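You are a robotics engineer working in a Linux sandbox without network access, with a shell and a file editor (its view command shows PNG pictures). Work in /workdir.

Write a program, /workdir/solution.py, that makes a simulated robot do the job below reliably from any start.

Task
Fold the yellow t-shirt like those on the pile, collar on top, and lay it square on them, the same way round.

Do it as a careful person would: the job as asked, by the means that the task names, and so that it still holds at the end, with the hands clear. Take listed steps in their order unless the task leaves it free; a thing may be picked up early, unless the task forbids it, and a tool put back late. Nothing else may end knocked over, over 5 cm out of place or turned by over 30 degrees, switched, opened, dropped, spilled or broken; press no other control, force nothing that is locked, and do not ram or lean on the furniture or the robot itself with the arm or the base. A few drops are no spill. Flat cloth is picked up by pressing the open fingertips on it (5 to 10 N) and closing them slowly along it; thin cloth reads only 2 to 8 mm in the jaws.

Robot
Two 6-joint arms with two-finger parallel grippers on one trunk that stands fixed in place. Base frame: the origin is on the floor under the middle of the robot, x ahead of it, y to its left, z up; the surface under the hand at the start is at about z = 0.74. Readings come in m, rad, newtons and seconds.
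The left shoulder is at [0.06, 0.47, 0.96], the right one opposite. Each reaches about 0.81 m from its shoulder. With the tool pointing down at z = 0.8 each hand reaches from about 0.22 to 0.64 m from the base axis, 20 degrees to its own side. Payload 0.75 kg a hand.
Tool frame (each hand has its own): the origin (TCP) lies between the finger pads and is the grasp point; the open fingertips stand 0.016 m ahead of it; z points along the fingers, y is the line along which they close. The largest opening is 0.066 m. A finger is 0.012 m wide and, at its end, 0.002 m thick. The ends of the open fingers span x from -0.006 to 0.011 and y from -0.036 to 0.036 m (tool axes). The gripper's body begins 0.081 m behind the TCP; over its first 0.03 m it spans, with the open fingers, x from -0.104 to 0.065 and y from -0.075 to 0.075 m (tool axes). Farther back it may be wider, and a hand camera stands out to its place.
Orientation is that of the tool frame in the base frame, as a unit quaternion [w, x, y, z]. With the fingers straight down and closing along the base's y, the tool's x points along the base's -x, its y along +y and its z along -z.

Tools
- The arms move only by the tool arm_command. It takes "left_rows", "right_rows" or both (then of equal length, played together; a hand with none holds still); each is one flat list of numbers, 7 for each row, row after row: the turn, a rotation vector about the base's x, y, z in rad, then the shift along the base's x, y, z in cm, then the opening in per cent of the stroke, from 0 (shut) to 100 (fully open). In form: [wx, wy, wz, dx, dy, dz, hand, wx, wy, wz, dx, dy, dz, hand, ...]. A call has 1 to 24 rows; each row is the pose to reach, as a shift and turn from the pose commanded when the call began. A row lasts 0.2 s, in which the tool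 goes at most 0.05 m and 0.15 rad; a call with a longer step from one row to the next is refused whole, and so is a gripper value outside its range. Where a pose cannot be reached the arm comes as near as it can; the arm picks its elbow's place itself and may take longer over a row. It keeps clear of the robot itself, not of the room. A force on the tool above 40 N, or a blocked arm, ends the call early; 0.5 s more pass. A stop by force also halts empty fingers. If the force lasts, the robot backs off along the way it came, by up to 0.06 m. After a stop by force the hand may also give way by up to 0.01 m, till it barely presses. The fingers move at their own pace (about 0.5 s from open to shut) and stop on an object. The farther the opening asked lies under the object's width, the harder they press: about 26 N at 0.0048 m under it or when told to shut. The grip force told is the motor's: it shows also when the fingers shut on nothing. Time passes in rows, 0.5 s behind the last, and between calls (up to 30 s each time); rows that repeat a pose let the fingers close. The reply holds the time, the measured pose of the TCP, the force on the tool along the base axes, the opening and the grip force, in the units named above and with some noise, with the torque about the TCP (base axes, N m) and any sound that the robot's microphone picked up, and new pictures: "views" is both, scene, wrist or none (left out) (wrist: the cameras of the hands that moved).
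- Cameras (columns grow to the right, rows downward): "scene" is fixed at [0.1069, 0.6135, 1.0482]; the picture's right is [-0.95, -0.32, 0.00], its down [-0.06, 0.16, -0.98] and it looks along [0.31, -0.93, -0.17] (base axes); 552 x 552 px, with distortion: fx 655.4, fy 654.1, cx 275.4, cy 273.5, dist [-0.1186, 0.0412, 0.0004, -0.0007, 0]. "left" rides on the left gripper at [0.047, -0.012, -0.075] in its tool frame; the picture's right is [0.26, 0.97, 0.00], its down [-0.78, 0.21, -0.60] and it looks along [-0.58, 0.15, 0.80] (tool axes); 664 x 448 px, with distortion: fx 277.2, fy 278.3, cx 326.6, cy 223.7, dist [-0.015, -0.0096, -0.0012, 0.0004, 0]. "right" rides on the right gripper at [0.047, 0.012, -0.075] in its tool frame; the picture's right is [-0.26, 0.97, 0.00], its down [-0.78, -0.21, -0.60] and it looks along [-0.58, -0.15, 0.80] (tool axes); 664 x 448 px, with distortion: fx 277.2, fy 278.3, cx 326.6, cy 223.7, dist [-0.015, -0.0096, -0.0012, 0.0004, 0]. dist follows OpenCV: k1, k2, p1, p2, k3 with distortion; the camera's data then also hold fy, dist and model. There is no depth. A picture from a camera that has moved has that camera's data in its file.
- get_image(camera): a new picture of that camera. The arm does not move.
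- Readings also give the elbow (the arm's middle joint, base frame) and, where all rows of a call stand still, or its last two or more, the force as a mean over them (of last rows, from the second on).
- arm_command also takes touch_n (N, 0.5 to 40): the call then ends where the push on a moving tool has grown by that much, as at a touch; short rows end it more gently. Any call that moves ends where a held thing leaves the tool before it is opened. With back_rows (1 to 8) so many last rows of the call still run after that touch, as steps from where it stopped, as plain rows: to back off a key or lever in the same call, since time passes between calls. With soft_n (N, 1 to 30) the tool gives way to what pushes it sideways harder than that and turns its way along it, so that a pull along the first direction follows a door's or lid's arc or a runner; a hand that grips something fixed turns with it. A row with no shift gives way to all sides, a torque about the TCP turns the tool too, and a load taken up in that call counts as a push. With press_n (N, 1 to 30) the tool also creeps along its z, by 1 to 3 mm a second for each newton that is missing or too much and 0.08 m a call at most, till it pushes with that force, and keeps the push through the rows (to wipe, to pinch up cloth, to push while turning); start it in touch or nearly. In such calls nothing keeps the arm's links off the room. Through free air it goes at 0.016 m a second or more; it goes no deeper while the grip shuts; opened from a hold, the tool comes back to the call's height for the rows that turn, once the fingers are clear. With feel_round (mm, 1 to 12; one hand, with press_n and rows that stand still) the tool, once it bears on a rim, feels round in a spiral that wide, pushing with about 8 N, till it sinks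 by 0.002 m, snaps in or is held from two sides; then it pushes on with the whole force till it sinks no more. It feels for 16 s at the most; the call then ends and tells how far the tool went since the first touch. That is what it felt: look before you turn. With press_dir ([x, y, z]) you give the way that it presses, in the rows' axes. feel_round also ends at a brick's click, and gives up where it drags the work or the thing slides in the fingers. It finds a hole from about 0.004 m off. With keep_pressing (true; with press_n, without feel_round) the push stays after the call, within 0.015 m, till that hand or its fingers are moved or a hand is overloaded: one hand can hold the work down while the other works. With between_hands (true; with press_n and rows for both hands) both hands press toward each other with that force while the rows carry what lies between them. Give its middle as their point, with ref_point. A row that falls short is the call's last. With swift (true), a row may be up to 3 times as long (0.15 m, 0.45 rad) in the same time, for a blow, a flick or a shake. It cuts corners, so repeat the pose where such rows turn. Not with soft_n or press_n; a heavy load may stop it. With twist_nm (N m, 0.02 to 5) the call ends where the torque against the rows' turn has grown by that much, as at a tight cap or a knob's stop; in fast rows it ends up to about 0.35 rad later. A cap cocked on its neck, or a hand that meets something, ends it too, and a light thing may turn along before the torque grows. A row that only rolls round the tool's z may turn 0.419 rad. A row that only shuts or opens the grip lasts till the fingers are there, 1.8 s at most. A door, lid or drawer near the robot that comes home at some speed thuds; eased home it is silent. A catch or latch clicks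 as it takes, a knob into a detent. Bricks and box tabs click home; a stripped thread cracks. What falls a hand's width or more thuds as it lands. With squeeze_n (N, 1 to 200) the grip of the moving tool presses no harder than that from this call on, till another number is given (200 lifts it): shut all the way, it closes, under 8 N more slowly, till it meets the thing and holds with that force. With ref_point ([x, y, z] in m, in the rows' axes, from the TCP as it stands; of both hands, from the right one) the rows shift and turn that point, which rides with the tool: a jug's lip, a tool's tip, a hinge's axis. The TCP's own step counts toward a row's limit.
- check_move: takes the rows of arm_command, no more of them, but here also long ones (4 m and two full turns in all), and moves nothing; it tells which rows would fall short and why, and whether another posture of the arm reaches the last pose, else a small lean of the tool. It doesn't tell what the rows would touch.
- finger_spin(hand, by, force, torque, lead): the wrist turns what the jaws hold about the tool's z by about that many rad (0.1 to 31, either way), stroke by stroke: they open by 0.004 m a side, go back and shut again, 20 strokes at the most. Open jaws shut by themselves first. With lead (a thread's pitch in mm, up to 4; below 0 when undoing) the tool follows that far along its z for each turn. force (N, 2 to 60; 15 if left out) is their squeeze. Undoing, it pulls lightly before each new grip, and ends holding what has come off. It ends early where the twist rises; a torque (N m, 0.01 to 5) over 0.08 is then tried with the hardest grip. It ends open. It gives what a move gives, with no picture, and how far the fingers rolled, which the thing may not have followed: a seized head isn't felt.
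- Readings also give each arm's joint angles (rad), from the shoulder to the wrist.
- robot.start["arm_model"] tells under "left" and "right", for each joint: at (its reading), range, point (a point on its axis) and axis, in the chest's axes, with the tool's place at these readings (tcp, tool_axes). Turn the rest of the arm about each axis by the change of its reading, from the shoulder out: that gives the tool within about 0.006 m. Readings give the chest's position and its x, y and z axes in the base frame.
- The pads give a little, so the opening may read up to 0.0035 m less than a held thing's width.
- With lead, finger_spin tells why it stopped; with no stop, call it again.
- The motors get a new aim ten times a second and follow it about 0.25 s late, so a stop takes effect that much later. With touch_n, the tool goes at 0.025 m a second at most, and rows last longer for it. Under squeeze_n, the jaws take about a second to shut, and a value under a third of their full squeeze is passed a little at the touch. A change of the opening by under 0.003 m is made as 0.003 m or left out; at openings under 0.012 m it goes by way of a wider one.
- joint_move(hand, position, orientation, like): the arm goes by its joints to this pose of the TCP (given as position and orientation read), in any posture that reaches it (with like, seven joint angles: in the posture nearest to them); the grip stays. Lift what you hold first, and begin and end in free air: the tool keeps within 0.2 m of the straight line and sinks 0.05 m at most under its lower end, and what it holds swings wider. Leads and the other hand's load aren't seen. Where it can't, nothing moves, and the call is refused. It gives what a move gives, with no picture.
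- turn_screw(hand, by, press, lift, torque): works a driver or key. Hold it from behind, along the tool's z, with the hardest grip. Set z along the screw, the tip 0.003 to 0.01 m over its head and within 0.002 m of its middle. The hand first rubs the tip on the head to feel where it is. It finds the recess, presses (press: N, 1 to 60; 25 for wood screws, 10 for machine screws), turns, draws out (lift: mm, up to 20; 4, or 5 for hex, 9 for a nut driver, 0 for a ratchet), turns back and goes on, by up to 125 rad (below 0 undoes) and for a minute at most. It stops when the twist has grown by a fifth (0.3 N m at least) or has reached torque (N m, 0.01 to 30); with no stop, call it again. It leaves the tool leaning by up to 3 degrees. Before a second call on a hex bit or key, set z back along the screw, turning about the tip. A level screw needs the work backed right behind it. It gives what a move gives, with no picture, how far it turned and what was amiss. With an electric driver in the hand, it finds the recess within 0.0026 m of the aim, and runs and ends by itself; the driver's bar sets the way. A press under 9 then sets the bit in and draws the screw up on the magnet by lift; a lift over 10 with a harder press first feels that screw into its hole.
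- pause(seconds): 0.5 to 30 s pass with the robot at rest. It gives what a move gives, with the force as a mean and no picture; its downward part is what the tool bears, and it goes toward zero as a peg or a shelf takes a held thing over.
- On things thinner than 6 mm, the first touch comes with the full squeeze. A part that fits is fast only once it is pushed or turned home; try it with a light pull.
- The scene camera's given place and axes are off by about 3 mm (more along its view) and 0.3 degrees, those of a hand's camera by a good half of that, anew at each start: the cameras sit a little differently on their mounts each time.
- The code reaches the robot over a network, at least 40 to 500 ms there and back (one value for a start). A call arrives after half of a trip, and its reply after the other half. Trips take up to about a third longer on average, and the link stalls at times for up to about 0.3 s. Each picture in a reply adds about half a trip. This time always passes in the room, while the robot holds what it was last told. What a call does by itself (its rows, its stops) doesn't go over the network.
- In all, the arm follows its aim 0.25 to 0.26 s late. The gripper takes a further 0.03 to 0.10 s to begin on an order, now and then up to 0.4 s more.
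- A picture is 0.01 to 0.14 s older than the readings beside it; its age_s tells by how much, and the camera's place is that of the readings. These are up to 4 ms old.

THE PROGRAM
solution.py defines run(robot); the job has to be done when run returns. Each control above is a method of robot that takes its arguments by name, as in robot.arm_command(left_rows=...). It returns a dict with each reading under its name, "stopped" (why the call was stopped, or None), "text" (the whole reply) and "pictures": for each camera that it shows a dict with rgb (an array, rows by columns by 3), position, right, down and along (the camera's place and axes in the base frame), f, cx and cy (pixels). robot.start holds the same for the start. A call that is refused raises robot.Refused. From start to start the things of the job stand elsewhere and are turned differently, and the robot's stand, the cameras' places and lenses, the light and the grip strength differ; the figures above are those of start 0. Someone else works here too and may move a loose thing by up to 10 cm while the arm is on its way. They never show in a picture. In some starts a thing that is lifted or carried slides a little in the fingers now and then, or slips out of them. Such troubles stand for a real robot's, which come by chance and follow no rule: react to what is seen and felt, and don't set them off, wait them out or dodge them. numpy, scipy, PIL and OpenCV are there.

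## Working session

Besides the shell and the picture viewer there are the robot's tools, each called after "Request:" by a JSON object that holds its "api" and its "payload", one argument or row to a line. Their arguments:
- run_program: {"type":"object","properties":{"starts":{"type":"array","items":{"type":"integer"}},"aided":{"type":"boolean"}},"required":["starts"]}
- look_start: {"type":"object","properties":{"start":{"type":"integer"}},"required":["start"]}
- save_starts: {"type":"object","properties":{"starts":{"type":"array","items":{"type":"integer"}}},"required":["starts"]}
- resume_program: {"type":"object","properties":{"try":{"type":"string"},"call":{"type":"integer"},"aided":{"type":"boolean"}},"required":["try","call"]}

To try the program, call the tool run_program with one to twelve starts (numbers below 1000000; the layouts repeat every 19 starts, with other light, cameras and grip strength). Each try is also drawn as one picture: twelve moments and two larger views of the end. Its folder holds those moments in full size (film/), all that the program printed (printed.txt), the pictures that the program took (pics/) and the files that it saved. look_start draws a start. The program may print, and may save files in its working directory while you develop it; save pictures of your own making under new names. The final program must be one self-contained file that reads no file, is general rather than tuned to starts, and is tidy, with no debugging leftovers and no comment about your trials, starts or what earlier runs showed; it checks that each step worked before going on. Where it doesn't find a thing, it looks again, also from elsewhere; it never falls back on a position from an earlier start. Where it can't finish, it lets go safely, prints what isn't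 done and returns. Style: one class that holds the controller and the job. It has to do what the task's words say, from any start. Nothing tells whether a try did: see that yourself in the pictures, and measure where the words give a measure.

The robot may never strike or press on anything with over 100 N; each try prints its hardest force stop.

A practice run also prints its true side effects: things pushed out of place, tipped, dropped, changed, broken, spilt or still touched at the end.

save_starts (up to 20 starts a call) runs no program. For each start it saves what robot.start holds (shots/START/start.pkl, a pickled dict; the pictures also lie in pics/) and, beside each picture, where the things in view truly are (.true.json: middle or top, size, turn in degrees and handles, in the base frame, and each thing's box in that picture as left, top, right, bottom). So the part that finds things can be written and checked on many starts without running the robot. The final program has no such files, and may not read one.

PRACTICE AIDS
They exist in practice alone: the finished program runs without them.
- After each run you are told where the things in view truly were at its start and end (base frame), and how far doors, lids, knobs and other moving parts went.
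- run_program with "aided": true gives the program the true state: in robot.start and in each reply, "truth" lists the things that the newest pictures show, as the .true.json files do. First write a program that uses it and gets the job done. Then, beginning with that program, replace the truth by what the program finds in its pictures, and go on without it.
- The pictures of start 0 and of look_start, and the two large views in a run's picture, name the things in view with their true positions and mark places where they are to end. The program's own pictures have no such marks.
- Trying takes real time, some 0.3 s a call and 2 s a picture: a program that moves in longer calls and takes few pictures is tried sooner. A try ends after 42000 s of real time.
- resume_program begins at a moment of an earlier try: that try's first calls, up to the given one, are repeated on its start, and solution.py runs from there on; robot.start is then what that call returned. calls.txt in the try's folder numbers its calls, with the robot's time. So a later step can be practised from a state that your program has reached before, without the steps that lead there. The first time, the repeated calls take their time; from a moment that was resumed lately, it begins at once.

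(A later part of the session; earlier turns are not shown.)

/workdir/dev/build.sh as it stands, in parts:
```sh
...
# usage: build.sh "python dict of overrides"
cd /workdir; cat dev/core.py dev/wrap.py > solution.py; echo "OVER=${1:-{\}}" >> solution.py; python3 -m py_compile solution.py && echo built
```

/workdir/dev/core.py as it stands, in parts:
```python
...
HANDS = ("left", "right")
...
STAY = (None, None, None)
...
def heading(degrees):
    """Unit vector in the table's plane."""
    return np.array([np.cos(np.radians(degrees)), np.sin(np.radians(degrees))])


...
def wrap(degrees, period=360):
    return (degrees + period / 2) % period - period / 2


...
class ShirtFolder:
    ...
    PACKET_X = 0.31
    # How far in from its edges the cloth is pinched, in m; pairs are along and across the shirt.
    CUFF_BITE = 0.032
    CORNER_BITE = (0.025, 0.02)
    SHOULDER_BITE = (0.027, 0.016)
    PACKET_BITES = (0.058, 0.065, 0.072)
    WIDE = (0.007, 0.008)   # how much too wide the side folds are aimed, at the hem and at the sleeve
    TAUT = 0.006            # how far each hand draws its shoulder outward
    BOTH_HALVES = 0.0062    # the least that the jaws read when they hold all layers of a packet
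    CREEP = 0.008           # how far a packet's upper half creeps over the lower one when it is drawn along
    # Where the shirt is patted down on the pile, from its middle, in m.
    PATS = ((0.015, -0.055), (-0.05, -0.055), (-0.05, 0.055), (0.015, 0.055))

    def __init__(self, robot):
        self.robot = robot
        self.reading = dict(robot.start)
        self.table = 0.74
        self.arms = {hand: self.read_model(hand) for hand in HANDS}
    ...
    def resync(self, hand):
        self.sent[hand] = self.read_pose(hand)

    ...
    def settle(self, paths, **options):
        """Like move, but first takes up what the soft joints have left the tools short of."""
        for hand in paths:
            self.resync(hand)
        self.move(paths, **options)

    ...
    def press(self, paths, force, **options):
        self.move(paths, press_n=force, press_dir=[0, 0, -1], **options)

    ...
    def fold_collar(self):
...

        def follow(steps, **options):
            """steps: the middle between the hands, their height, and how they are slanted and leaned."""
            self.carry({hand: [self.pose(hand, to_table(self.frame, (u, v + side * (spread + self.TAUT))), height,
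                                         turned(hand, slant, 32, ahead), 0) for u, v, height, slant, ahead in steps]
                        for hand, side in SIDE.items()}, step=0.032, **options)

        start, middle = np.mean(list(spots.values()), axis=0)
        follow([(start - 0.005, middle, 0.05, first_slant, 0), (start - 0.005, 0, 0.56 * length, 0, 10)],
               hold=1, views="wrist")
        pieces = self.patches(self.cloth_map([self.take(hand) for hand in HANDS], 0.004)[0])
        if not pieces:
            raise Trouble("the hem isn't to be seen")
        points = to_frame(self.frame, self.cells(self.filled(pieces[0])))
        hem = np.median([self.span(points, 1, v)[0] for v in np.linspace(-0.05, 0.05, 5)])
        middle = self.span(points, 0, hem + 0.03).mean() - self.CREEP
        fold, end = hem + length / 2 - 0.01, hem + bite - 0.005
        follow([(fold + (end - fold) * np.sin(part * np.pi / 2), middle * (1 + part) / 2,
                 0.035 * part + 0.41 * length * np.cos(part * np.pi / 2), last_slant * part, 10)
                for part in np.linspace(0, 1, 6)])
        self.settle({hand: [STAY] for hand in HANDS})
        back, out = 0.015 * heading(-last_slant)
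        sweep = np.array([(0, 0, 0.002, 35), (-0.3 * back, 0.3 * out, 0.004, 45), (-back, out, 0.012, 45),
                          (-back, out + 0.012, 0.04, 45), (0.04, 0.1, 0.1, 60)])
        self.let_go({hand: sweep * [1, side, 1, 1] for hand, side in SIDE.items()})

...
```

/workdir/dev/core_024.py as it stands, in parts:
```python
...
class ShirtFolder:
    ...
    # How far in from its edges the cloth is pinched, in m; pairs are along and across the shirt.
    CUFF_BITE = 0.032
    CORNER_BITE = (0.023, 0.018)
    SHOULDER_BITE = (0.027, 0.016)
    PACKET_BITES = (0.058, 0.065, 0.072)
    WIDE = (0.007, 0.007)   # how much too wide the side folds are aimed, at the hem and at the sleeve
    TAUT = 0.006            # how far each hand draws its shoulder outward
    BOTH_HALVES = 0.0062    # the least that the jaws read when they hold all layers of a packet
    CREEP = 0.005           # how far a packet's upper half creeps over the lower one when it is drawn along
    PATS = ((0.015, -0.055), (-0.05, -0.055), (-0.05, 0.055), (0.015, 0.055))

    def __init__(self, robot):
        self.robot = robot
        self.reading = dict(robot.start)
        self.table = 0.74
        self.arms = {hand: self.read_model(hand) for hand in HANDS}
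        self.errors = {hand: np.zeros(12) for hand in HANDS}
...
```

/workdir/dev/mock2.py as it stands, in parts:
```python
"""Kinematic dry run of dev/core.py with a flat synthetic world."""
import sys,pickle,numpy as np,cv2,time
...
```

View /workdir/dev/s.png

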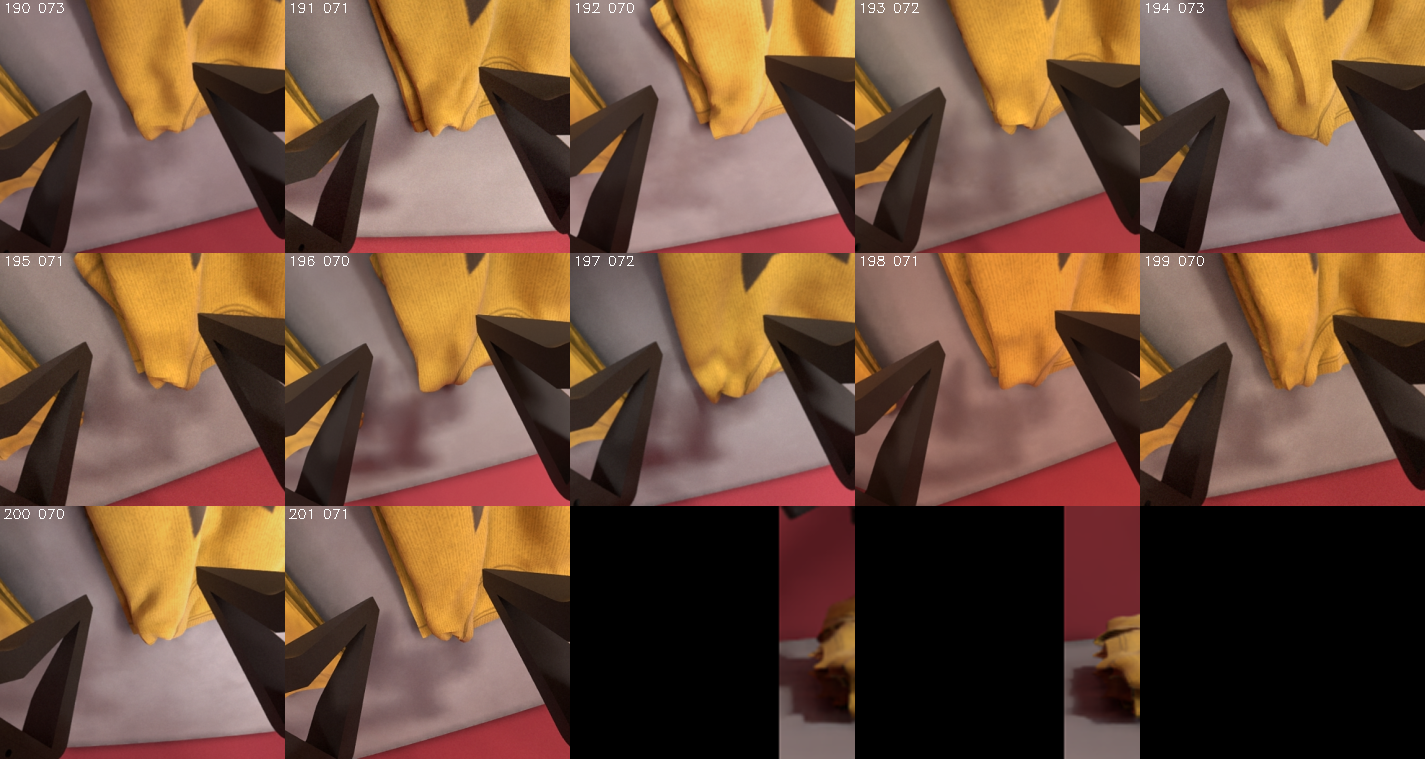

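```bash
cd /workdir && python3 - <<'E'
s=open('dev/core.py').read()
def rep(a,b):
    global s
    assert s.count(a)==1,(s.count(a),a); s=s.replace(a,b)
rep("    BOTH_HALVES =","    MODE = 'peel'\n    PEEL = 0.05\n    REST = 0.17\n    BOTH_HALVES =")
rep("""        follow([(start - 0.005, middle, 0.05, first_slant, 0), (start - 0.005, 0, 0.56 * length, 0, 10)],
               hold=1, views="wrist")
""","""        if self.MODE == 'peel':
            rest, push = self.REST - length / 2, 0.1
            follow([(start - 0.008, middle, 0.035, first_slant, 0), (start - 0.05, middle, self.PEEL + 0.01, 15, 5),
                    (start - 0.11, middle, self.PEEL, 0, 10), (rest + 0.02, 0, self.PEEL, 0, 10), (rest, 0, 0.022, 0, 10)])
            self.settle({hand: [STAY] for hand in HANDS})
            self.press({hand: [STAY] for hand in HANDS}, 3, rows=4)
            self.press({hand: [(self.aim[hand][0] + np.r_[push * heading(angle), 0], None, None)] for hand in HANDS},
                       3, rows=5, hold=1)
            for hand in HANDS:
                self.resync(hand)
            follow([(rest + push - 0.005, 0, self.PEEL, 0, 10), (push - length / 2 + 0.095, 0, self.PEEL + 0.005, 0, 10)],
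                   hold=1, views="wrist")
        else:
            follow([(start - 0.005, middle, 0.05, first_slant, 0), (start - 0.005, 0, 0.56 * length, 0, 10)],
                   hold=1, views="wrist")
""")
rep("""        follow([(fold + (end - fold) * np.sin(part * np.pi / 2), middle * (1 + part) / 2,
                 0.035 * part + 0.41 * length * np.cos(part * np.pi / 2), last_slant * part, 10)
                for part in np.linspace(0, 1, 6)])
""","""        if self.MODE == 'peel':
            follow([(end + 0.02, middle, self.PEEL, last_slant, 10), (end, middle, 0.032, last_slant, 10)])
        else:
            follow([(fold + 0.02, middle / 2, 0.4 * length, 0, 10), (end + 0.13, middle, self.PEEL + 0.01, 0, 10),
                    (end + 0.02, middle, self.PEEL, last_slant, 10), (end, middle, 0.035, last_slant, 10)])
""")
rep("CREEP = 0.008 ","CREEP = 0.005 ")
open('dev/core.py','w').write(s)
w=open('dev/wrap.py').read(); print(w[:700])
E
cat dev/mock2.py | head -90
```

```text
# ---------------------------------------------------------------- development wrapper
import pickle, traceback, time, sys
PILES={0: (0.365, -0.436, 1.0), 1: (0.428, -0.442, 25.0), 2: (0.326, -0.366, 5.0), 3: (0.39, -0.423, -9.0), 4: (0.354, -0.459, 3.0), 5: (0.359, -0.391, -11.0), 6: (0.411, -0.396, 3.0), 7: (0.338, -0.36, 0.0), 8: (0.345, -0.434, -23.0), 9: (0.42, -0.429, 12.0), 10: (0.378, -0.439, 23.0), 11: (0.36, -0.429, -6.0), 12: (0.408, -0.432, -3.0), 13: (0.34, -0.441, 24.0), 14: (0.382, -0.425, 17.0), 15: (0.374, -0.437, -2.0), 16: (0.402, -0.404, -3.0), 17: (0.417, -0.408, -6.0), 18: (0.396, -0.398, -1.0)}
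def caller(n=2): return sys._getframe(n).f_code.co_name
class Dev(ShirtFo
"""Kinematic dry run of dev/core.py with a flat synthetic world."""
import sys,pickle,numpy as np,cv2,time
sys.path.insert(0,'/workdir/dev')
from kin import ik,fk,Rot
import core
from core import *
exec(open('/workdir/dev/base.py').read().split('PILES=')[1].split('\n')[0].join(['PILES=','']))
SHAPE=pickle.load(open('/tmp/cal_5.pkl','rb'))[3]
class Mock:
    class Refused(Exception): pass
    def __init__(s,k):
        s.start=pickle.load(open(f'/workdir/shots/{k}/start.pkl','rb')); s.t=0; s.k=k; s.n=0
        s.st={h:[np.array(s.start[h+'_position']),Rot.from_quat(np.roll(s.start[h+'_orientation'],-1)).as_matrix(),np.array(s.start[h+'_joint angles']),.066] for h in HANDS}
        s.mount={}
        for h in HANDS:
            c=s.start['pictures'][h]; p,R=s.st[h][:2]; s.mount[h]=(R.T@(c['position']-p),np.array([c[a] for a in('right','down','along')])@R)
        s.poly=to_table(np.array([.196,-.0223,0]),ShirtFolder.outline(SHAPE)); s.pile=np.array(PILES[k],float); s.top=.775
        s.start['pictures'].update({h:s.render(h) for h in HANDS}); s.minq=9
    def render(s,h):
        c=dict(s.start['pictures'][h]); p,R=s.st[h][:2]; pos=p+R@s.mount[h][0]; ax=s.mount[h][1]@R.T
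        c.update(position=pos,right=ax[0],down=ax[1],along=ax[2],dist=np.zeros(5)); im=np.full((448*2,664*2,3),110,np.uint8)
        K=np.array([[2*c['f'],0,2*c['cx']+.5],[0,2*c['fy'],2*c['cy']+.5],[0,0,1]])
        def draw(poly,z,col):
            q=np.vstack([np.linspace(a,b,40) for a,b in zip(poly,np.roll(poly,-1,0))]); q=(np.c_[q,np.full(len(q),z)]-pos)@ax.T; q=q[q[:,2]>.02]
            if len(q)>2: u=q@K.T; cv2.fillPoly(im,[np.clip(u[:,:2]/u[:,2:]*8,-1e6,1e6).astype(np.int32)],col,shift=3)
        draw(s.poly,getattr(s,'z',.742),(200,150,40))
        o=np.array([[-.112,.09],[.095,.09],[.115,.05],[.108,0],[.115,-.05],[.095,-.09],[-.112,-.09]])
        draw(to_table(s.pile,o),s.top-.008,(200,150,40)); draw(to_table(s.pile,[[-.112,.04],[-.02,.04],[-.02,-.04],[-.112,-.04]]),s.top,(60,45,40))
        c['rgb']=cv2.resize(im,(664,448),interpolation=cv2.INTER_AREA); return c
    def arm_command(s,views=None,press_n=None,**kw):
        s.n+=1; moved=[]
        for h in HANDS:
            rows=kw.get(h+'_rows')
            if rows is None: continue
            moved.append(h); rows=np.array(rows).reshape(-1,7); assert len(rows)<=24; p0,R0,q,w=s.st[h]; pp,RR=p0,R0; n=len(rows)
            for i,r in enumerate(rows):
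                p=p0+r[3:6]/100; R=Rot.from_rotvec(r[:3]).as_matrix()@R0
                assert np.linalg.norm(p-pp)<=.0501 and Rot.from_matrix(R@RR.T).magnitude()<=.1501
                pp,RR=p,R; q1,e=ik(h,p,R,q)
                if e>1e-3 or abs(q1-q).max()>.45: print('  call',s.n,h,'row',i,'err %.3f'%e,'jump %.2f'%abs(q1-q).max(),p.round(3),q1.round(2))
                q=q1
            if press_n: p=p.copy(); p[2]=min(p[2],.758); q,e=ik(h,p,R,q)
            s.st[h]=[p,R,q,max(r[6]*.00066,.007)]
        s.t+=n*.2+.5
        out=dict(s.start); out.update(time=s.t,text='time',stopped=None,pictures={h:s.render(h) for h in moved} if views else {})
        for h in s.st:
            out[h+'_position']=s.st[h][0].tolist(); out[h+'_orientation']=np.roll(Rot.from_matrix(s.st[h][1]).as_quat(),1).tolist(); out[h+'_joint angles']=s.st[h][2].tolist(); out[h+'_grip_width']=s.st[h][3]
        return out
    def get_image(s,camera):
        out={k:v for k,v in s.start.items() if k=='time'}; out.update(time=s.t,pictures={camera:s.start['pictures']['scene'] if camera=='scene' else s.render(camera)}); return out
import os; os.makedirs('/tmp/mk%d'%os.getpid(),exist_ok=True); os.chdir('/tmp/mk%d'%os.getpid())
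ns={}; exec(open('/workdir/solution.py').read(),ns)
class D(ns['Dev']):
    def shape_as(s,f): s.robot.poly=to_table(s.W,f(s.outline(SHAPE)))
    def slide_flat_shirt(s): super().slide_flat_shirt(); s.W=s.FLAT_PLACE-[.002,.005,0]; s.shape_as(lambda o:o)
    def fold_side(s,near,lines):
        super().fold_side(near,lines); s.W=s.W-[.004,.005,0]; s.shape_as(lambda o:np.c_[o[:,0],np.clip(o[:,1],-.088,.088 if near=='left' else 1)])
    def shove(s,way,*a):
        super().shove(way,*a); r=s.robot; r.poly=to_table(np.r_[way[-1][0],way[-1][1]*.97],r.poly-way[0][0])
    def carry(s,paths,**o):
        r=s.robot; who=sys._getframe(1).f_code.co_name
        if who=='follow' and 'views' in o: r.poly=r.poly+[.09,0]
        ShirtFolder.carry(s,paths,**o)
        if who=='follow' and 'views' not in o: r.poly=np.c_[np.minimum(r.poly[:,0],r.poly[:,0].min()+.215),r.poly[:,1]]
        if who=='lay_on_pile': r.poly=to_table(r.pile+[.005,0,2],to_frame(s.folded.frame,r.poly)); r.z=.79
if __name__=='__main__':
    cv2.setNumThreads(1)
    for k in sys.argv[1:]:
        m=Mock(int(k)); t=time.process_time(); d=D(m); d.run(); d.nt.close(); print(open('notes.txt').read(),end=''); print('start',k,'time %.1f cpu %.0f'%(m.t,time.process_time()-t))
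```

```bash
cd /workdir; ls; ls dev; diff dev/core.py dev/core_025.py
```

```text
__pycache__
dev
pics
runs
shots
solution.py
start0
base.py
build.sh
cal.pkl
cal.py
cal2.py
cal3.pkl
cal3.py
cal4.pkl
cal4.py
cal_view.py
cmp.py
core.py
core_013.py
core_014.py
core_015.py
core_016.py
core_017.py
core_020.py
core_021.py
core_022.py
core_023.py
core_024.py
core_025.py
e1.py
e2.py
e3.py
e4.py
e5.py
e6.py
e7.py
e8.py
fingers.py
judge.py
kin.py
lib.py
m_left.png
m_right.png
m_scene.png
margin.py
mock.py
mock.sh
mock2.py
mont.py
o.png
o1.py
over.py
s.png
s1.png
s2.png
s3.png
score.py
seg1.py
sheet.py
stack.py
stages.py
t1.py
t10.py
t11.py
t12.py
t13.py
t2.py
t3.py
t4.py
t5.py
t6.py
t7.py
t8.py
t9.py
viewsearch.py
vs2.py
vs3.py
wrap.py
zoom.py
114,116d113
<     MODE = 'peel'
<     PEEL = 0.05
<     REST = 0.17
118c115
<     CREEP = 0.005           # how far a packet's upper half creeps over the lower one when it is drawn along
---
>     CREEP = 0.008           # how far a packet's upper half creeps over the lower one when it is drawn along
881,895c878,879
<         if self.MODE == 'peel':
<             rest, push = self.REST - length / 2, 0.1
<             follow([(start - 0.008, middle, 0.035, first_slant, 0), (start - 0.05, middle, self.PEEL + 0.01, 15, 5),
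<                     (start - 0.11, middle, self.PEEL, 0, 10), (rest + 0.02, 0, self.PEEL, 0, 10), (rest, 0, 0.022, 0, 10)])
<             self.settle({hand: [STAY] for hand in HANDS})
<             self.press({hand: [STAY] for hand in HANDS}, 3, rows=4)
<             self.press({hand: [(self.aim[hand][0] + np.r_[push * heading(angle), 0], None, None)] for hand in HANDS},
<                        3, rows=5, hold=1)
<             for hand in HANDS:
<                 self.resync(hand)
<             follow([(rest + push - 0.005, 0, self.PEEL, 0, 10), (push - length / 2 + 0.095, 0, self.PEEL + 0.005, 0, 10)],
<                    hold=1, views="wrist")
<         else:
<             follow([(start - 0.005, middle, 0.05, first_slant, 0), (start - 0.005, 0, 0.56 * length, 0, 10)],
<                    hold=1, views="wrist")
---
>         follow([(start - 0.005, middle, 0.05, first_slant, 0), (start - 0.005, 0, 0.56 * length, 0, 10)],
>                hold=1, views="wrist")
903,907c887,889
<         if self.MODE == 'peel':
<             follow([(end + 0.02, middle, self.PEEL, last_slant, 10), (end, middle, 0.032, last_slant, 10)])
<         else:
<             follow([(fold + 0.02, middle / 2, 0.4 * length, 0, 10), (end + 0.13, middle, self.PEEL + 0.01, 0, 10),
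<                     (end + 0.02, middle, self.PEEL, last_slant, 10), (end, middle, 0.035, last_slant, 10)])
---
>         follow([(fold + (end - fold) * np.sin(part * np.pi / 2), middle * (1 + part) / 2,
>                  0.035 * part + 0.41 * length * np.cos(part * np.pi / 2), last_slant * part, 10)
>                 for part in np.linspace(0, 1, 6)])
```

```bash
cd /workdir; wc dev/core.py; sed -n 1,420p dev/core.py
```

```text
 1060  6705 58849 dev/core.py
"""Folds the T-shirt that lies face down on the table and lays it on the pile of folded ones.

The hand cameras are first calibrated on the outline of the flat shirt. Both hands then fold in
the two sides and fold the shoulders down onto the hem, which brings the collar on top. The right
hand turns the packet the pile's way round, lifts it by its side and lays it on the pile.
"""
import re
from contextlib import suppress
from types import SimpleNamespace

import cv2
import numpy as np

HANDS = ("left", "right")
SIDE = {"left": 1, "right": -1}
OTHER = {"left": "right", "right": "left"}
UP = np.array([0.0, 0.0, 1.0])
STAY = (None, None, None)


def turn(vector):
    """Rotation matrix of a rotation vector."""
    return cv2.Rodrigues(np.asarray(vector, float))[0]


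def turn_between(start, end):
    """Rotation vector that takes one orientation to another."""
    return cv2.Rodrigues(end @ start.T)[0].ravel()


def heading(degrees):
    """Unit vector in the table's plane."""
    return np.array([np.cos(np.radians(degrees)), np.sin(np.radians(degrees))])


def bearing(vector):
    return np.degrees(np.arctan2(vector[1], vector[0]))


def wrap(degrees, period=360):
    return (degrees + period / 2) % period - period / 2


def tilt(lean, toward):
    """Rotation that leans downward fingers by so many degrees toward a bearing."""
    x, y = heading(toward)
    return turn(np.radians(lean) * np.array([y, -x, 0.0]))


def down(yaw):
    """Fingers straight down; at yaw 0 they close along y, at 90 along x."""
    return turn(np.radians(yaw) * UP) @ np.diag([-1.0, 1.0, -1.0])


def to_table(frame, points):
    """From a frame (x, y, bearing), with u along and v to the left, to the base frame."""
    c, s = heading(frame[2])
    return np.asarray(points, float) @ np.array([[c, s], [-s, c]]) + frame[:2]


def to_frame(frame, points):
    c, s = heading(frame[2])
    return (np.asarray(points, float) - frame[:2]) @ np.array([[c, -s], [s, c]])


def hull(points):
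    return cv2.convexHull(points.astype(np.float32))[:, 0]


def extents(points, bearings):
    """How far the points reach toward each bearing."""
    return (points @ heading(bearings)).max(0)


class Trouble(Exception):
    """A step has gone wrong."""


class ShirtFolder:
    # The robot, in m.
    WRIST = 0.2             # from the wrist to the TCP
    FOREARM = 0.299
    REACH = 0.58            # from the shoulder to the wrist, with the elbow still bent
    TIP = 0.016             # from the TCP to the fingertips
    STROKE = 0.066
    # The corners of a finger in the tool's axes, with y counted from its pad.
    FINGER = np.array([[x, y, z] for z, xs, ys in ((0.018, (-0.006, 0.013), (-0.003, 0.004)),
                                                   (-0.04, (-0.016, 0.024), (-0.002, 0.032)),
                                                   (-0.07, (-0.020, 0.028), (-0.002, 0.038)))
                       for x in xs for y in ys])
    # Poses from which the open fingers hide little: x, y, z, yaw, lean and its bearing.
    VIEWS = {"table": {"left": (0.259, 0.238, 1.2, -10, 41, -131), "right": (0.267, -0.3, 1.151, 11, 45, 130)},
             "near": {"left": (0.27, 0.2, 0.87, -40, 0, 0), "right": (0.27, -0.22, 0.87, 40, 0, 0)},
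             "pile": {"left": (0.38, 0.2, 1.22, -12, 58, -117), "right": (0.36, -0.357, 1.23, -69, 52, 98)}}
    # The map of the table: its corner and cell size in m, and its cells along x and y.
    MAP_CORNER, CELL, MAP_SHAPE = np.array([0.1, -0.75]), 0.001, (750, 1200)
    # Half a T-shirt of length 1, as a first guess: hem, armpit, cuff, cuff, shoulder, neck, nape.
    T_SHIRT = np.array([[0.0, 0.37], [0.6, 0.37], [0.56, 0.47], [0.77, 0.56], [0.88, 0.4], [1.0, 0.12], [0.97, 0.05]])
    HEM, CUFF_LOW, CUFF_HIGH, NECK = 0, 2, 3, 5
    TRIES = 3
    # How a view is shifted when a look from its own place has failed, in m.
    OFFSETS = ((0, 0), (-0.04, -0.04), (-0.04, 0.04))
    # Where things are to lie so that the hands reach them clear of the robot's body, in m.
    FLAT_PLACE = np.array([0.276, 0.0, 0.0])
    COLLAR_X = 0.612
    PACKET_X = 0.31
    # How far in from its edges the cloth is pinched, in m; pairs are along and across the shirt.
    CUFF_BITE = 0.032
    CORNER_BITE = (0.025, 0.02)
    SHOULDER_BITE = (0.027, 0.016)
    PACKET_BITES = (0.058, 0.065, 0.072)
    WIDE = (0.007, 0.008)   # how much too wide the side folds are aimed, at the hem and at the sleeve
    TAUT = 0.006            # how far each hand draws its shoulder outward
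    MODE = 'peel'
    PEEL = 0.05
    REST = 0.17
    BOTH_HALVES = 0.0062    # the least that the jaws read when they hold all layers of a packet
    CREEP = 0.005           # how far a packet's upper half creeps over the lower one when it is drawn along
    # Where the shirt is patted down on the pile, from its middle, in m.
    PATS = ((0.015, -0.055), (-0.05, -0.055), (-0.05, 0.055), (0.015, 0.055))

    def __init__(self, robot):
        self.robot = robot
        self.reading = dict(robot.start)
        self.table = 0.74
        self.arms = {hand: self.read_model(hand) for hand in HANDS}
        self.errors = {hand: np.zeros(12) for hand in HANDS}
        self.sent, self.aim = {}, {}
        for hand in HANDS:
            self.resync(hand)
            self.aim[hand] = (*self.sent[hand], 100.0)
        self.shape = self.frame = self.cloth = self.yellow = None
        self.pile = self.folded = self.fit = None
        self.bites = list(self.PACKET_BITES)
        self.wary = True

    # ------------------------------------------------------------------ kinematics

    def read_model(self, hand):
        model = self.reading["arm_model"][hand]
        chest, axes = np.array(self.reading["chest position"]), np.array(self.reading["chest axes"])
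        used = np.linalg.norm(model["axis"], axis=1) > 0.5
        spin = np.array(model["axis"])[used] @ axes
        return SimpleNamespace(used=used, at=np.array(model["at"])[used], range=np.array(model["range"])[used],
                               points=np.array(model["point"])[used] @ axes + chest,
                               axes=spin / np.linalg.norm(spin, axis=1, keepdims=True),
                               tcp=np.array(model["tcp"]) @ axes + chest,
                               tool=axes.T @ np.array(model["tool_axes"]).T)

    def joints(self, hand):
        return np.array(self.reading[hand + "_joint angles"])[self.arms[hand].used]

    def forward(self, hand, joints):
        """The TCP, the tool's axes and the Jacobian at these joint angles."""
        arm = self.arms[hand]
        rotation, shift, points, axes = np.eye(3), np.zeros(3), [], []
        for point, axis, angle in zip(arm.points, arm.axes, joints - arm.at):
            points.append(rotation @ point + shift)
            axes.append(rotation @ axis)
            step = turn(axis * angle)
            shift = shift + rotation @ (point - step @ point)
            rotation = rotation @ step
        tcp = rotation @ arm.tcp + shift
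        return tcp, rotation @ arm.tool, np.hstack([np.cross(axes, tcp - points), self.WRIST * np.array(axes)]).T

    def inverse(self, hand, position, rotation, joints):
        """The joint angles for a pose, from nearby ones."""
        for _ in range(8):
            tcp, tool, jacobian = self.forward(hand, joints)
            miss = np.r_[position - tcp, self.WRIST * turn_between(tool, rotation)]
            if np.linalg.norm(miss) < 0.001:
                break
            step = np.linalg.solve(jacobian.T @ jacobian + 4e-4 * np.eye(6), jacobian.T @ miss)
            joints = np.clip(joints + step, *self.arms[hand].range.T)
        return joints

    def tool_error(self, hand, joints, errors):
        """How the tool is shifted and turned by errors of the joints and of the arm's place."""
        tcp, tool, _ = self.forward(hand, joints)
        true_tcp, true_tool, _ = self.forward(hand, joints + errors[:6])
        return true_tcp - tcp + errors[6:9], true_tool @ tool.T

    def read_pose(self, hand):
        w, *vector = self.reading[hand + "_orientation"]
        size = np.linalg.norm(vector)
        return np.array(self.reading[hand + "_position"]), turn(np.array(vector) * 2 * np.arctan2(size, w) / size)

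    def true_pose(self, hand):
        position, rotation = self.read_pose(hand)
        shift, twist = self.tool_error(hand, self.joints(hand), self.errors[hand])
        return position + shift, twist @ rotation

    def reaches(self, hand, place, height, rotation):
        """Whether the elbow stays bent and the upper arm short of its lowest."""
        arm = self.arms[hand]
        elbow = turn(arm.axes[1] * (arm.range[1, 1] - 0.06 - arm.at[1])) @ (arm.points[2] - arm.points[1])
        wrist = self.above(place, height, rotation) - self.WRIST * rotation[:, 2] - arm.points[1]
        return (np.linalg.norm(wrist) < self.REACH and
                np.hypot(np.hypot(*wrist[:2]) - np.hypot(*elbow[:2]), wrist[2] - elbow[2]) < self.FOREARM)

    def pose(self, hand, place, height, rotation, opening):
        """A waypoint for the fingertips, the tool leaned away from the shoulder as far as the reach needs."""
        outward = bearing(place - self.arms[hand].points[1][:2])
        for lean in range(60):
            leaned = tilt(lean, outward) @ rotation
            if self.reaches(hand, place, height, leaned):
                return self.above(place, height, leaned), leaned, opening
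        raise Trouble(f"the {hand} hand can't reach {np.round(place, 2)}")

    def level(self, hand, place, yaw):
        """An orientation that reaches a place on the table with both fingertips at one height."""
        for lean in sorted(range(-45, 46), key=abs):
            if self.reaches(hand, place, 0.005, tilt(lean, yaw) @ down(yaw)):
                return tilt(lean, yaw) @ down(yaw)
        raise Trouble(f"the {hand} hand can't reach the cloth at {np.round(place, 2)}")

    def above(self, place, height, rotation):
        """The TCP's position when the fingertips stand so high over a place on the table."""
        return np.r_[place, self.table + height] - self.TIP * rotation[:, 2]

    # ------------------------------------------------------------------ motion

    def resync(self, hand):
        self.sent[hand] = self.read_pose(hand)

    def move(self, paths, step=0.045, rows=1, hold=0, **options):
        """Takes the hands together through waypoints (position, orientation, opening; None keeps it)."""
        ways = {hand: [] for hand in paths}
        for waypoints in zip(*paths.values()):
            starts = [self.aim[hand] for hand in paths]
            ends = [[old if new is None else new for old, new in zip(*pair)] for pair in zip(starts, waypoints)]
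            count = max(rows, *(int(np.ceil(max(np.linalg.norm(end[0] - start[0]) / step,
                                                np.linalg.norm(turn_between(start[1], end[1])) / 0.135)))
                                for start, end in zip(starts, ends)))
            for hand, start, end in zip(paths, starts, ends):
                for part in np.linspace(0, 1, count + 1)[1:]:
                    ways[hand].append((start[0] + part * (end[0] - start[0]),
                                       turn(part * turn_between(start[1], end[1])) @ start[1],
                                       start[2] + part * (end[2] - start[2])))
                self.aim[hand] = tuple(end)
        ways = {hand: way + way[-1:] * hold for hand, way in ways.items()}
        while all(ways.values()):
            batch = {hand: self.commands(hand, way[:24]) for hand, way in ways.items()}
            last = len(next(iter(ways.values()))) <= 24
            self.aim.update({hand: way[:24][-1] for hand, way in ways.items()})
            short = self.send(batch, {k: v for k, v in options.items() if k != "views" or last})
            ways = {hand: way[short or 24:] for hand, way in ways.items()}

    def commands(self, hand, way):
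        """The poses to command so that the tool truly takes this way, in steps the arm accepts."""
        joints, (last_position, last_rotation), result = self.joints(hand), self.sent[hand], []
        for position, rotation, opening in way:
            joints = self.inverse(hand, position, rotation, joints)
            shift, twist = self.tool_error(hand, joints, -self.errors[hand])
            change, swing = position + shift - last_position, turn_between(last_rotation, twist @ rotation)
            last_position = last_position + change * min(1, 0.049 / max(np.linalg.norm(change), 1e-9))
            last_rotation = turn(swing * min(1, 0.148 / max(np.linalg.norm(swing), 1e-9))) @ last_rotation
            result.append((last_position, last_rotation, opening))
        return result

    def send(self, batch, options):
        rows = {hand + "_rows": [float(number) for position, rotation, opening in way for number in
                                 (*turn_between(self.sent[hand][1], rotation), *(100 * (position - self.sent[hand][0])),
                                  np.clip(opening, 0, 100))]
                for hand, way in batch.items()}
        reply = self.robot.arm_command(**rows, **options)
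        self.reading.update(reply)
        short = re.search(r"out of reach.*?row (\d+)", reply["text"])
        for hand, way in batch.items():
            self.sent[hand] = way[-1][:2]
            if reply["stopped"] or short:
                self.resync(hand)
                self.aim[hand] = (*self.true_pose(hand), way[int(short[1]) - 1 if short else -1][2])
            elif "press_n" in options:
                sunk = (self.read_pose(hand)[0][2] - 0.005 - self.sent[hand][0][2]) * UP
                self.sent[hand] = (self.sent[hand][0] + sunk, self.sent[hand][1])
                self.aim[hand] = (self.aim[hand][0] + sunk, *self.aim[hand][1:])
        if reply["stopped"]:
            raise Trouble(f"a move was cut short: {reply['stopped']}")
        return int(short[1]) if short else 0

    def tips(self, hand):
        """The place on the table under the fingertips."""
        position, rotation = self.true_pose(hand)
        return (position + self.TIP * rotation[:, 2])[:2]

    def settle(self, paths, **options):
        """Like move, but first takes up what the soft joints have left the tools short of."""
        for hand in paths:
            self.resync(hand)
        self.move(paths, **options)

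    def view_pose(self, name, hand, offset=(0, 0)):
        x, y, z, yaw, lean, toward = self.VIEWS[name][hand]
        return np.array([x + offset[0], y + offset[1], z]), tilt(lean, toward) @ down(yaw), 100

    # ------------------------------------------------------------------ seeing

    def take(self, hand):
        """The hand's newest picture, with where it shows yellow and where the fingers leave it free."""
        picture = self.reading["pictures"][hand]
        lens = np.array([[picture["f"], 0, picture["cx"]], [0, picture["fy"], picture["cy"]], [0, 0, 1]])
        rgb = cv2.undistort(picture["rgb"], lens, np.array(picture["dist"], float)).astype(np.float32)
        _, green, blue = cv2.split(cv2.GaussianBlur(rgb, (0, 0), 0.8))
        yellow = np.clip((green - blue) / np.minimum(green + blue + 10, 280) / 0.44, 0, 1) * (green > 18)
        view = SimpleNamespace(hand=hand, joints=self.joints(hand), lens=lens, grey=green, yellow=yellow,
                               position=np.array(picture["position"]),
                               axes=np.array([picture[axis] for axis in ("right", "down", "along")]))
        view.tcp, view.tool = self.read_pose(hand)
        view.free = np.zeros(green.shape, np.uint8)
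        view.free[6:-6, 6:-6] = 1
        for side in (1, -1):
            finger = (self.FINGER + [0, self.reading[hand + "_grip_width"] / 2, 0]) * [1, side, 1]
            seen = (finger @ view.tool.T + view.tcp - view.position) @ view.axes.T
            pixels = seen[:, :2] / np.maximum(seen[:, 2:], 0.003) * lens.diagonal()[:2] + lens[:2, 2]
            cv2.fillConvexPoly(view.free, cv2.convexHull(pixels.astype(np.int32)), 0)
        return view

    def look(self, name, offset=(0, 0)):
        self.move({hand: [self.view_pose(name, hand, offset)] for hand in HANDS}, hold=2, views="wrist")
        return [self.take(hand) for hand in HANDS]

    def camera(self, view, errors=None):
        """Where the camera truly stood, and its axes as rows."""
        errors = self.errors[view.hand] if errors is None else errors
        shift, twist = self.tool_error(view.hand, view.joints, errors)
        return view.tcp + shift + twist @ (view.position - view.tcp + view.tool @ errors[9:]), view.axes @ twist.T

    def from_above(self, view, image, height):
        """A picture redrawn on the map of the table as if all in it lay at this height."""
        position, axes = self.camera(view)
        corner = np.r_[self.MAP_CORNER, self.table + height] - position
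        warp = view.lens @ axes @ np.array([[0, self.CELL, corner[0]], [self.CELL, 0, corner[1]], [0, 0, corner[2]]])
        flat = cv2.warpPerspective(image.astype(np.float32), warp, self.MAP_SHAPE[::-1],
                                   flags=cv2.INTER_LINEAR | cv2.WARP_INVERSE_MAP)
        rows, columns = np.ogrid[:self.MAP_SHAPE[0], :self.MAP_SHAPE[1]]
        return flat * (warp[2, 0] * columns + warp[2, 1] * rows + warp[2, 2] > 0.02)

    def cloth_map(self, views, height):
        """The cells that all the views that see them show yellow, and the cells that are seen at all."""
        cloth, seen = np.ones(self.MAP_SHAPE, bool), np.zeros(self.MAP_SHAPE, bool)
        for view in views:
            free = self.from_above(view, view.free, height) > 0.99
            cloth &= (self.from_above(view, view.yellow, height) > 0.5) | ~free
            seen |= free
        return cloth & seen, seen

    def patches(self, cloth):
        """The outlines of the larger pieces in a map, in m, the largest first."""
        cloth = cv2.morphologyEx(cloth.astype(np.uint8), cv2.MORPH_OPEN, np.ones((9, 9), np.uint8))
        outlines = cv2.findContours(cloth, cv2.RETR_EXTERNAL, cv2.CHAIN_APPROX_NONE)[0]
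        return [outline[:, 0, ::-1] * self.CELL + self.MAP_CORNER
                for outline in sorted(outlines, key=cv2.contourArea, reverse=True)
                if cv2.contourArea(outline) * self.CELL ** 2 > 0.008]

    def filled(self, outline):
        area = np.zeros(self.MAP_SHAPE, np.uint8)
        cv2.fillPoly(area, [np.round((outline - self.MAP_CORNER) / self.CELL).astype(np.int32)[:, ::-1]], 1)
        return area > 0

    def edge_rays(self, view):
        """Rays, in the camera's axes, to points on the rim of the yellow and to points just outside them."""
        outlines = cv2.findContours((view.yellow > 0.5).astype(np.uint8), cv2.RETR_EXTERNAL, cv2.CHAIN_APPROX_NONE)[0]
        pixels = np.vstack([np.zeros((0, 2), int)] + [o[::6, 0] for o in outlines if cv2.contourArea(o) > 600])
        pixels = pixels[view.free[pixels[:, 1], pixels[:, 0]] > 0]
        at = (pixels[:, 1], pixels[:, 0])
        inward = np.c_[np.gradient(view.yellow, axis=1)[at], np.gradient(view.yellow, axis=0)[at]]
        steepness = np.linalg.norm(inward, axis=1, keepdims=True) + 1e-6
        pixels = pixels + inward / steepness * np.clip((0.5 - view.yellow[at][:, None]) / steepness, -1, 1)
        return [np.c_[some, np.ones(len(some))] @ np.linalg.inv(view.lens).T
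                for some in (pixels, pixels - inward / steepness)]

    @staticmethod
    def outline(shape):
        return np.vstack([shape, shape[::-1] * [1, -1]])

    def off_outline(self, camera, rays, table, frame, shape):
        """How far, in pixels, each ray meets the table from the shirt's outline, and where in its frame."""
        position, axes = camera
        rays = rays @ axes
        slope = np.maximum(-rays[:, 2], 0.05)
        depth = (position[2] - table) / slope
        points = to_frame(frame, position[:2] + depth[:, None] * rays[:, :2])
        corners = self.outline(shape)
        edges = np.roll(corners, -1, 0) - corners
        offsets = points[:, None] - corners
        offsets -= np.clip((offsets * edges).sum(2) / (edges ** 2).sum(1), 0, 1)[..., None] * edges
        nearest = (offsets ** 2).sum(2).argmin(1)
        offsets, edges = offsets[np.arange(len(points)), nearest], edges[nearest]
        outside = np.sign(edges[:, 0] * offsets[:, 1] - edges[:, 1] * offsets[:, 0])
        return outside * np.linalg.norm(offsets, axis=1) / depth * 277 * slope / np.linalg.norm(rays, axis=1), points

    @staticmethod
    def robust_fit(misses, usable, prior, size, scales):
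        """Gauss-Newton on unknowns of about unit size; misses well beyond the shrinking scale have no pull."""
        values = np.zeros(size)
        for scale in scales:
            now = misses(values)
            pull = usable(values) / (1 + (now / scale) ** 2) / max(scale / 2, 1.5)
            weights = np.r_[pull, np.ones(len(prior(values)))]
            now = np.r_[now, prior(values)]
            slopes = np.array([np.r_[misses(values + step), prior(values + step)] - now
                               for step in 1e-4 * np.eye(size)]).T / 1e-4
            values = values - np.linalg.lstsq(slopes * weights[:, None], now * weights, rcond=None)[0]
        return values

    def centred(self, shape, middle, angle):
        """The frame of a flat shirt with this middle and bearing; its origin lies on the hem."""
        moments = cv2.moments(self.outline(shape).astype(np.float32))
        return np.r_[middle - heading(angle) * moments["m10"] / moments["m00"], angle]

    def rough_frame(self, views, shape=None):
        """Lays a T-shirt over the largest yellow piece. Gives its frame, its shape and how well it covers."""
        pieces = self.patches(self.cloth_map(views, 0.002)[0])
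        if not pieces:
            return None, shape, 0.0
        cloth = self.filled(pieces[0])
        middle = np.argwhere(cloth).mean(0) * self.CELL + self.MAP_CORNER
        if shape is None:
            unit = cv2.contourArea(self.outline(self.T_SHIRT).astype(np.float32))
```

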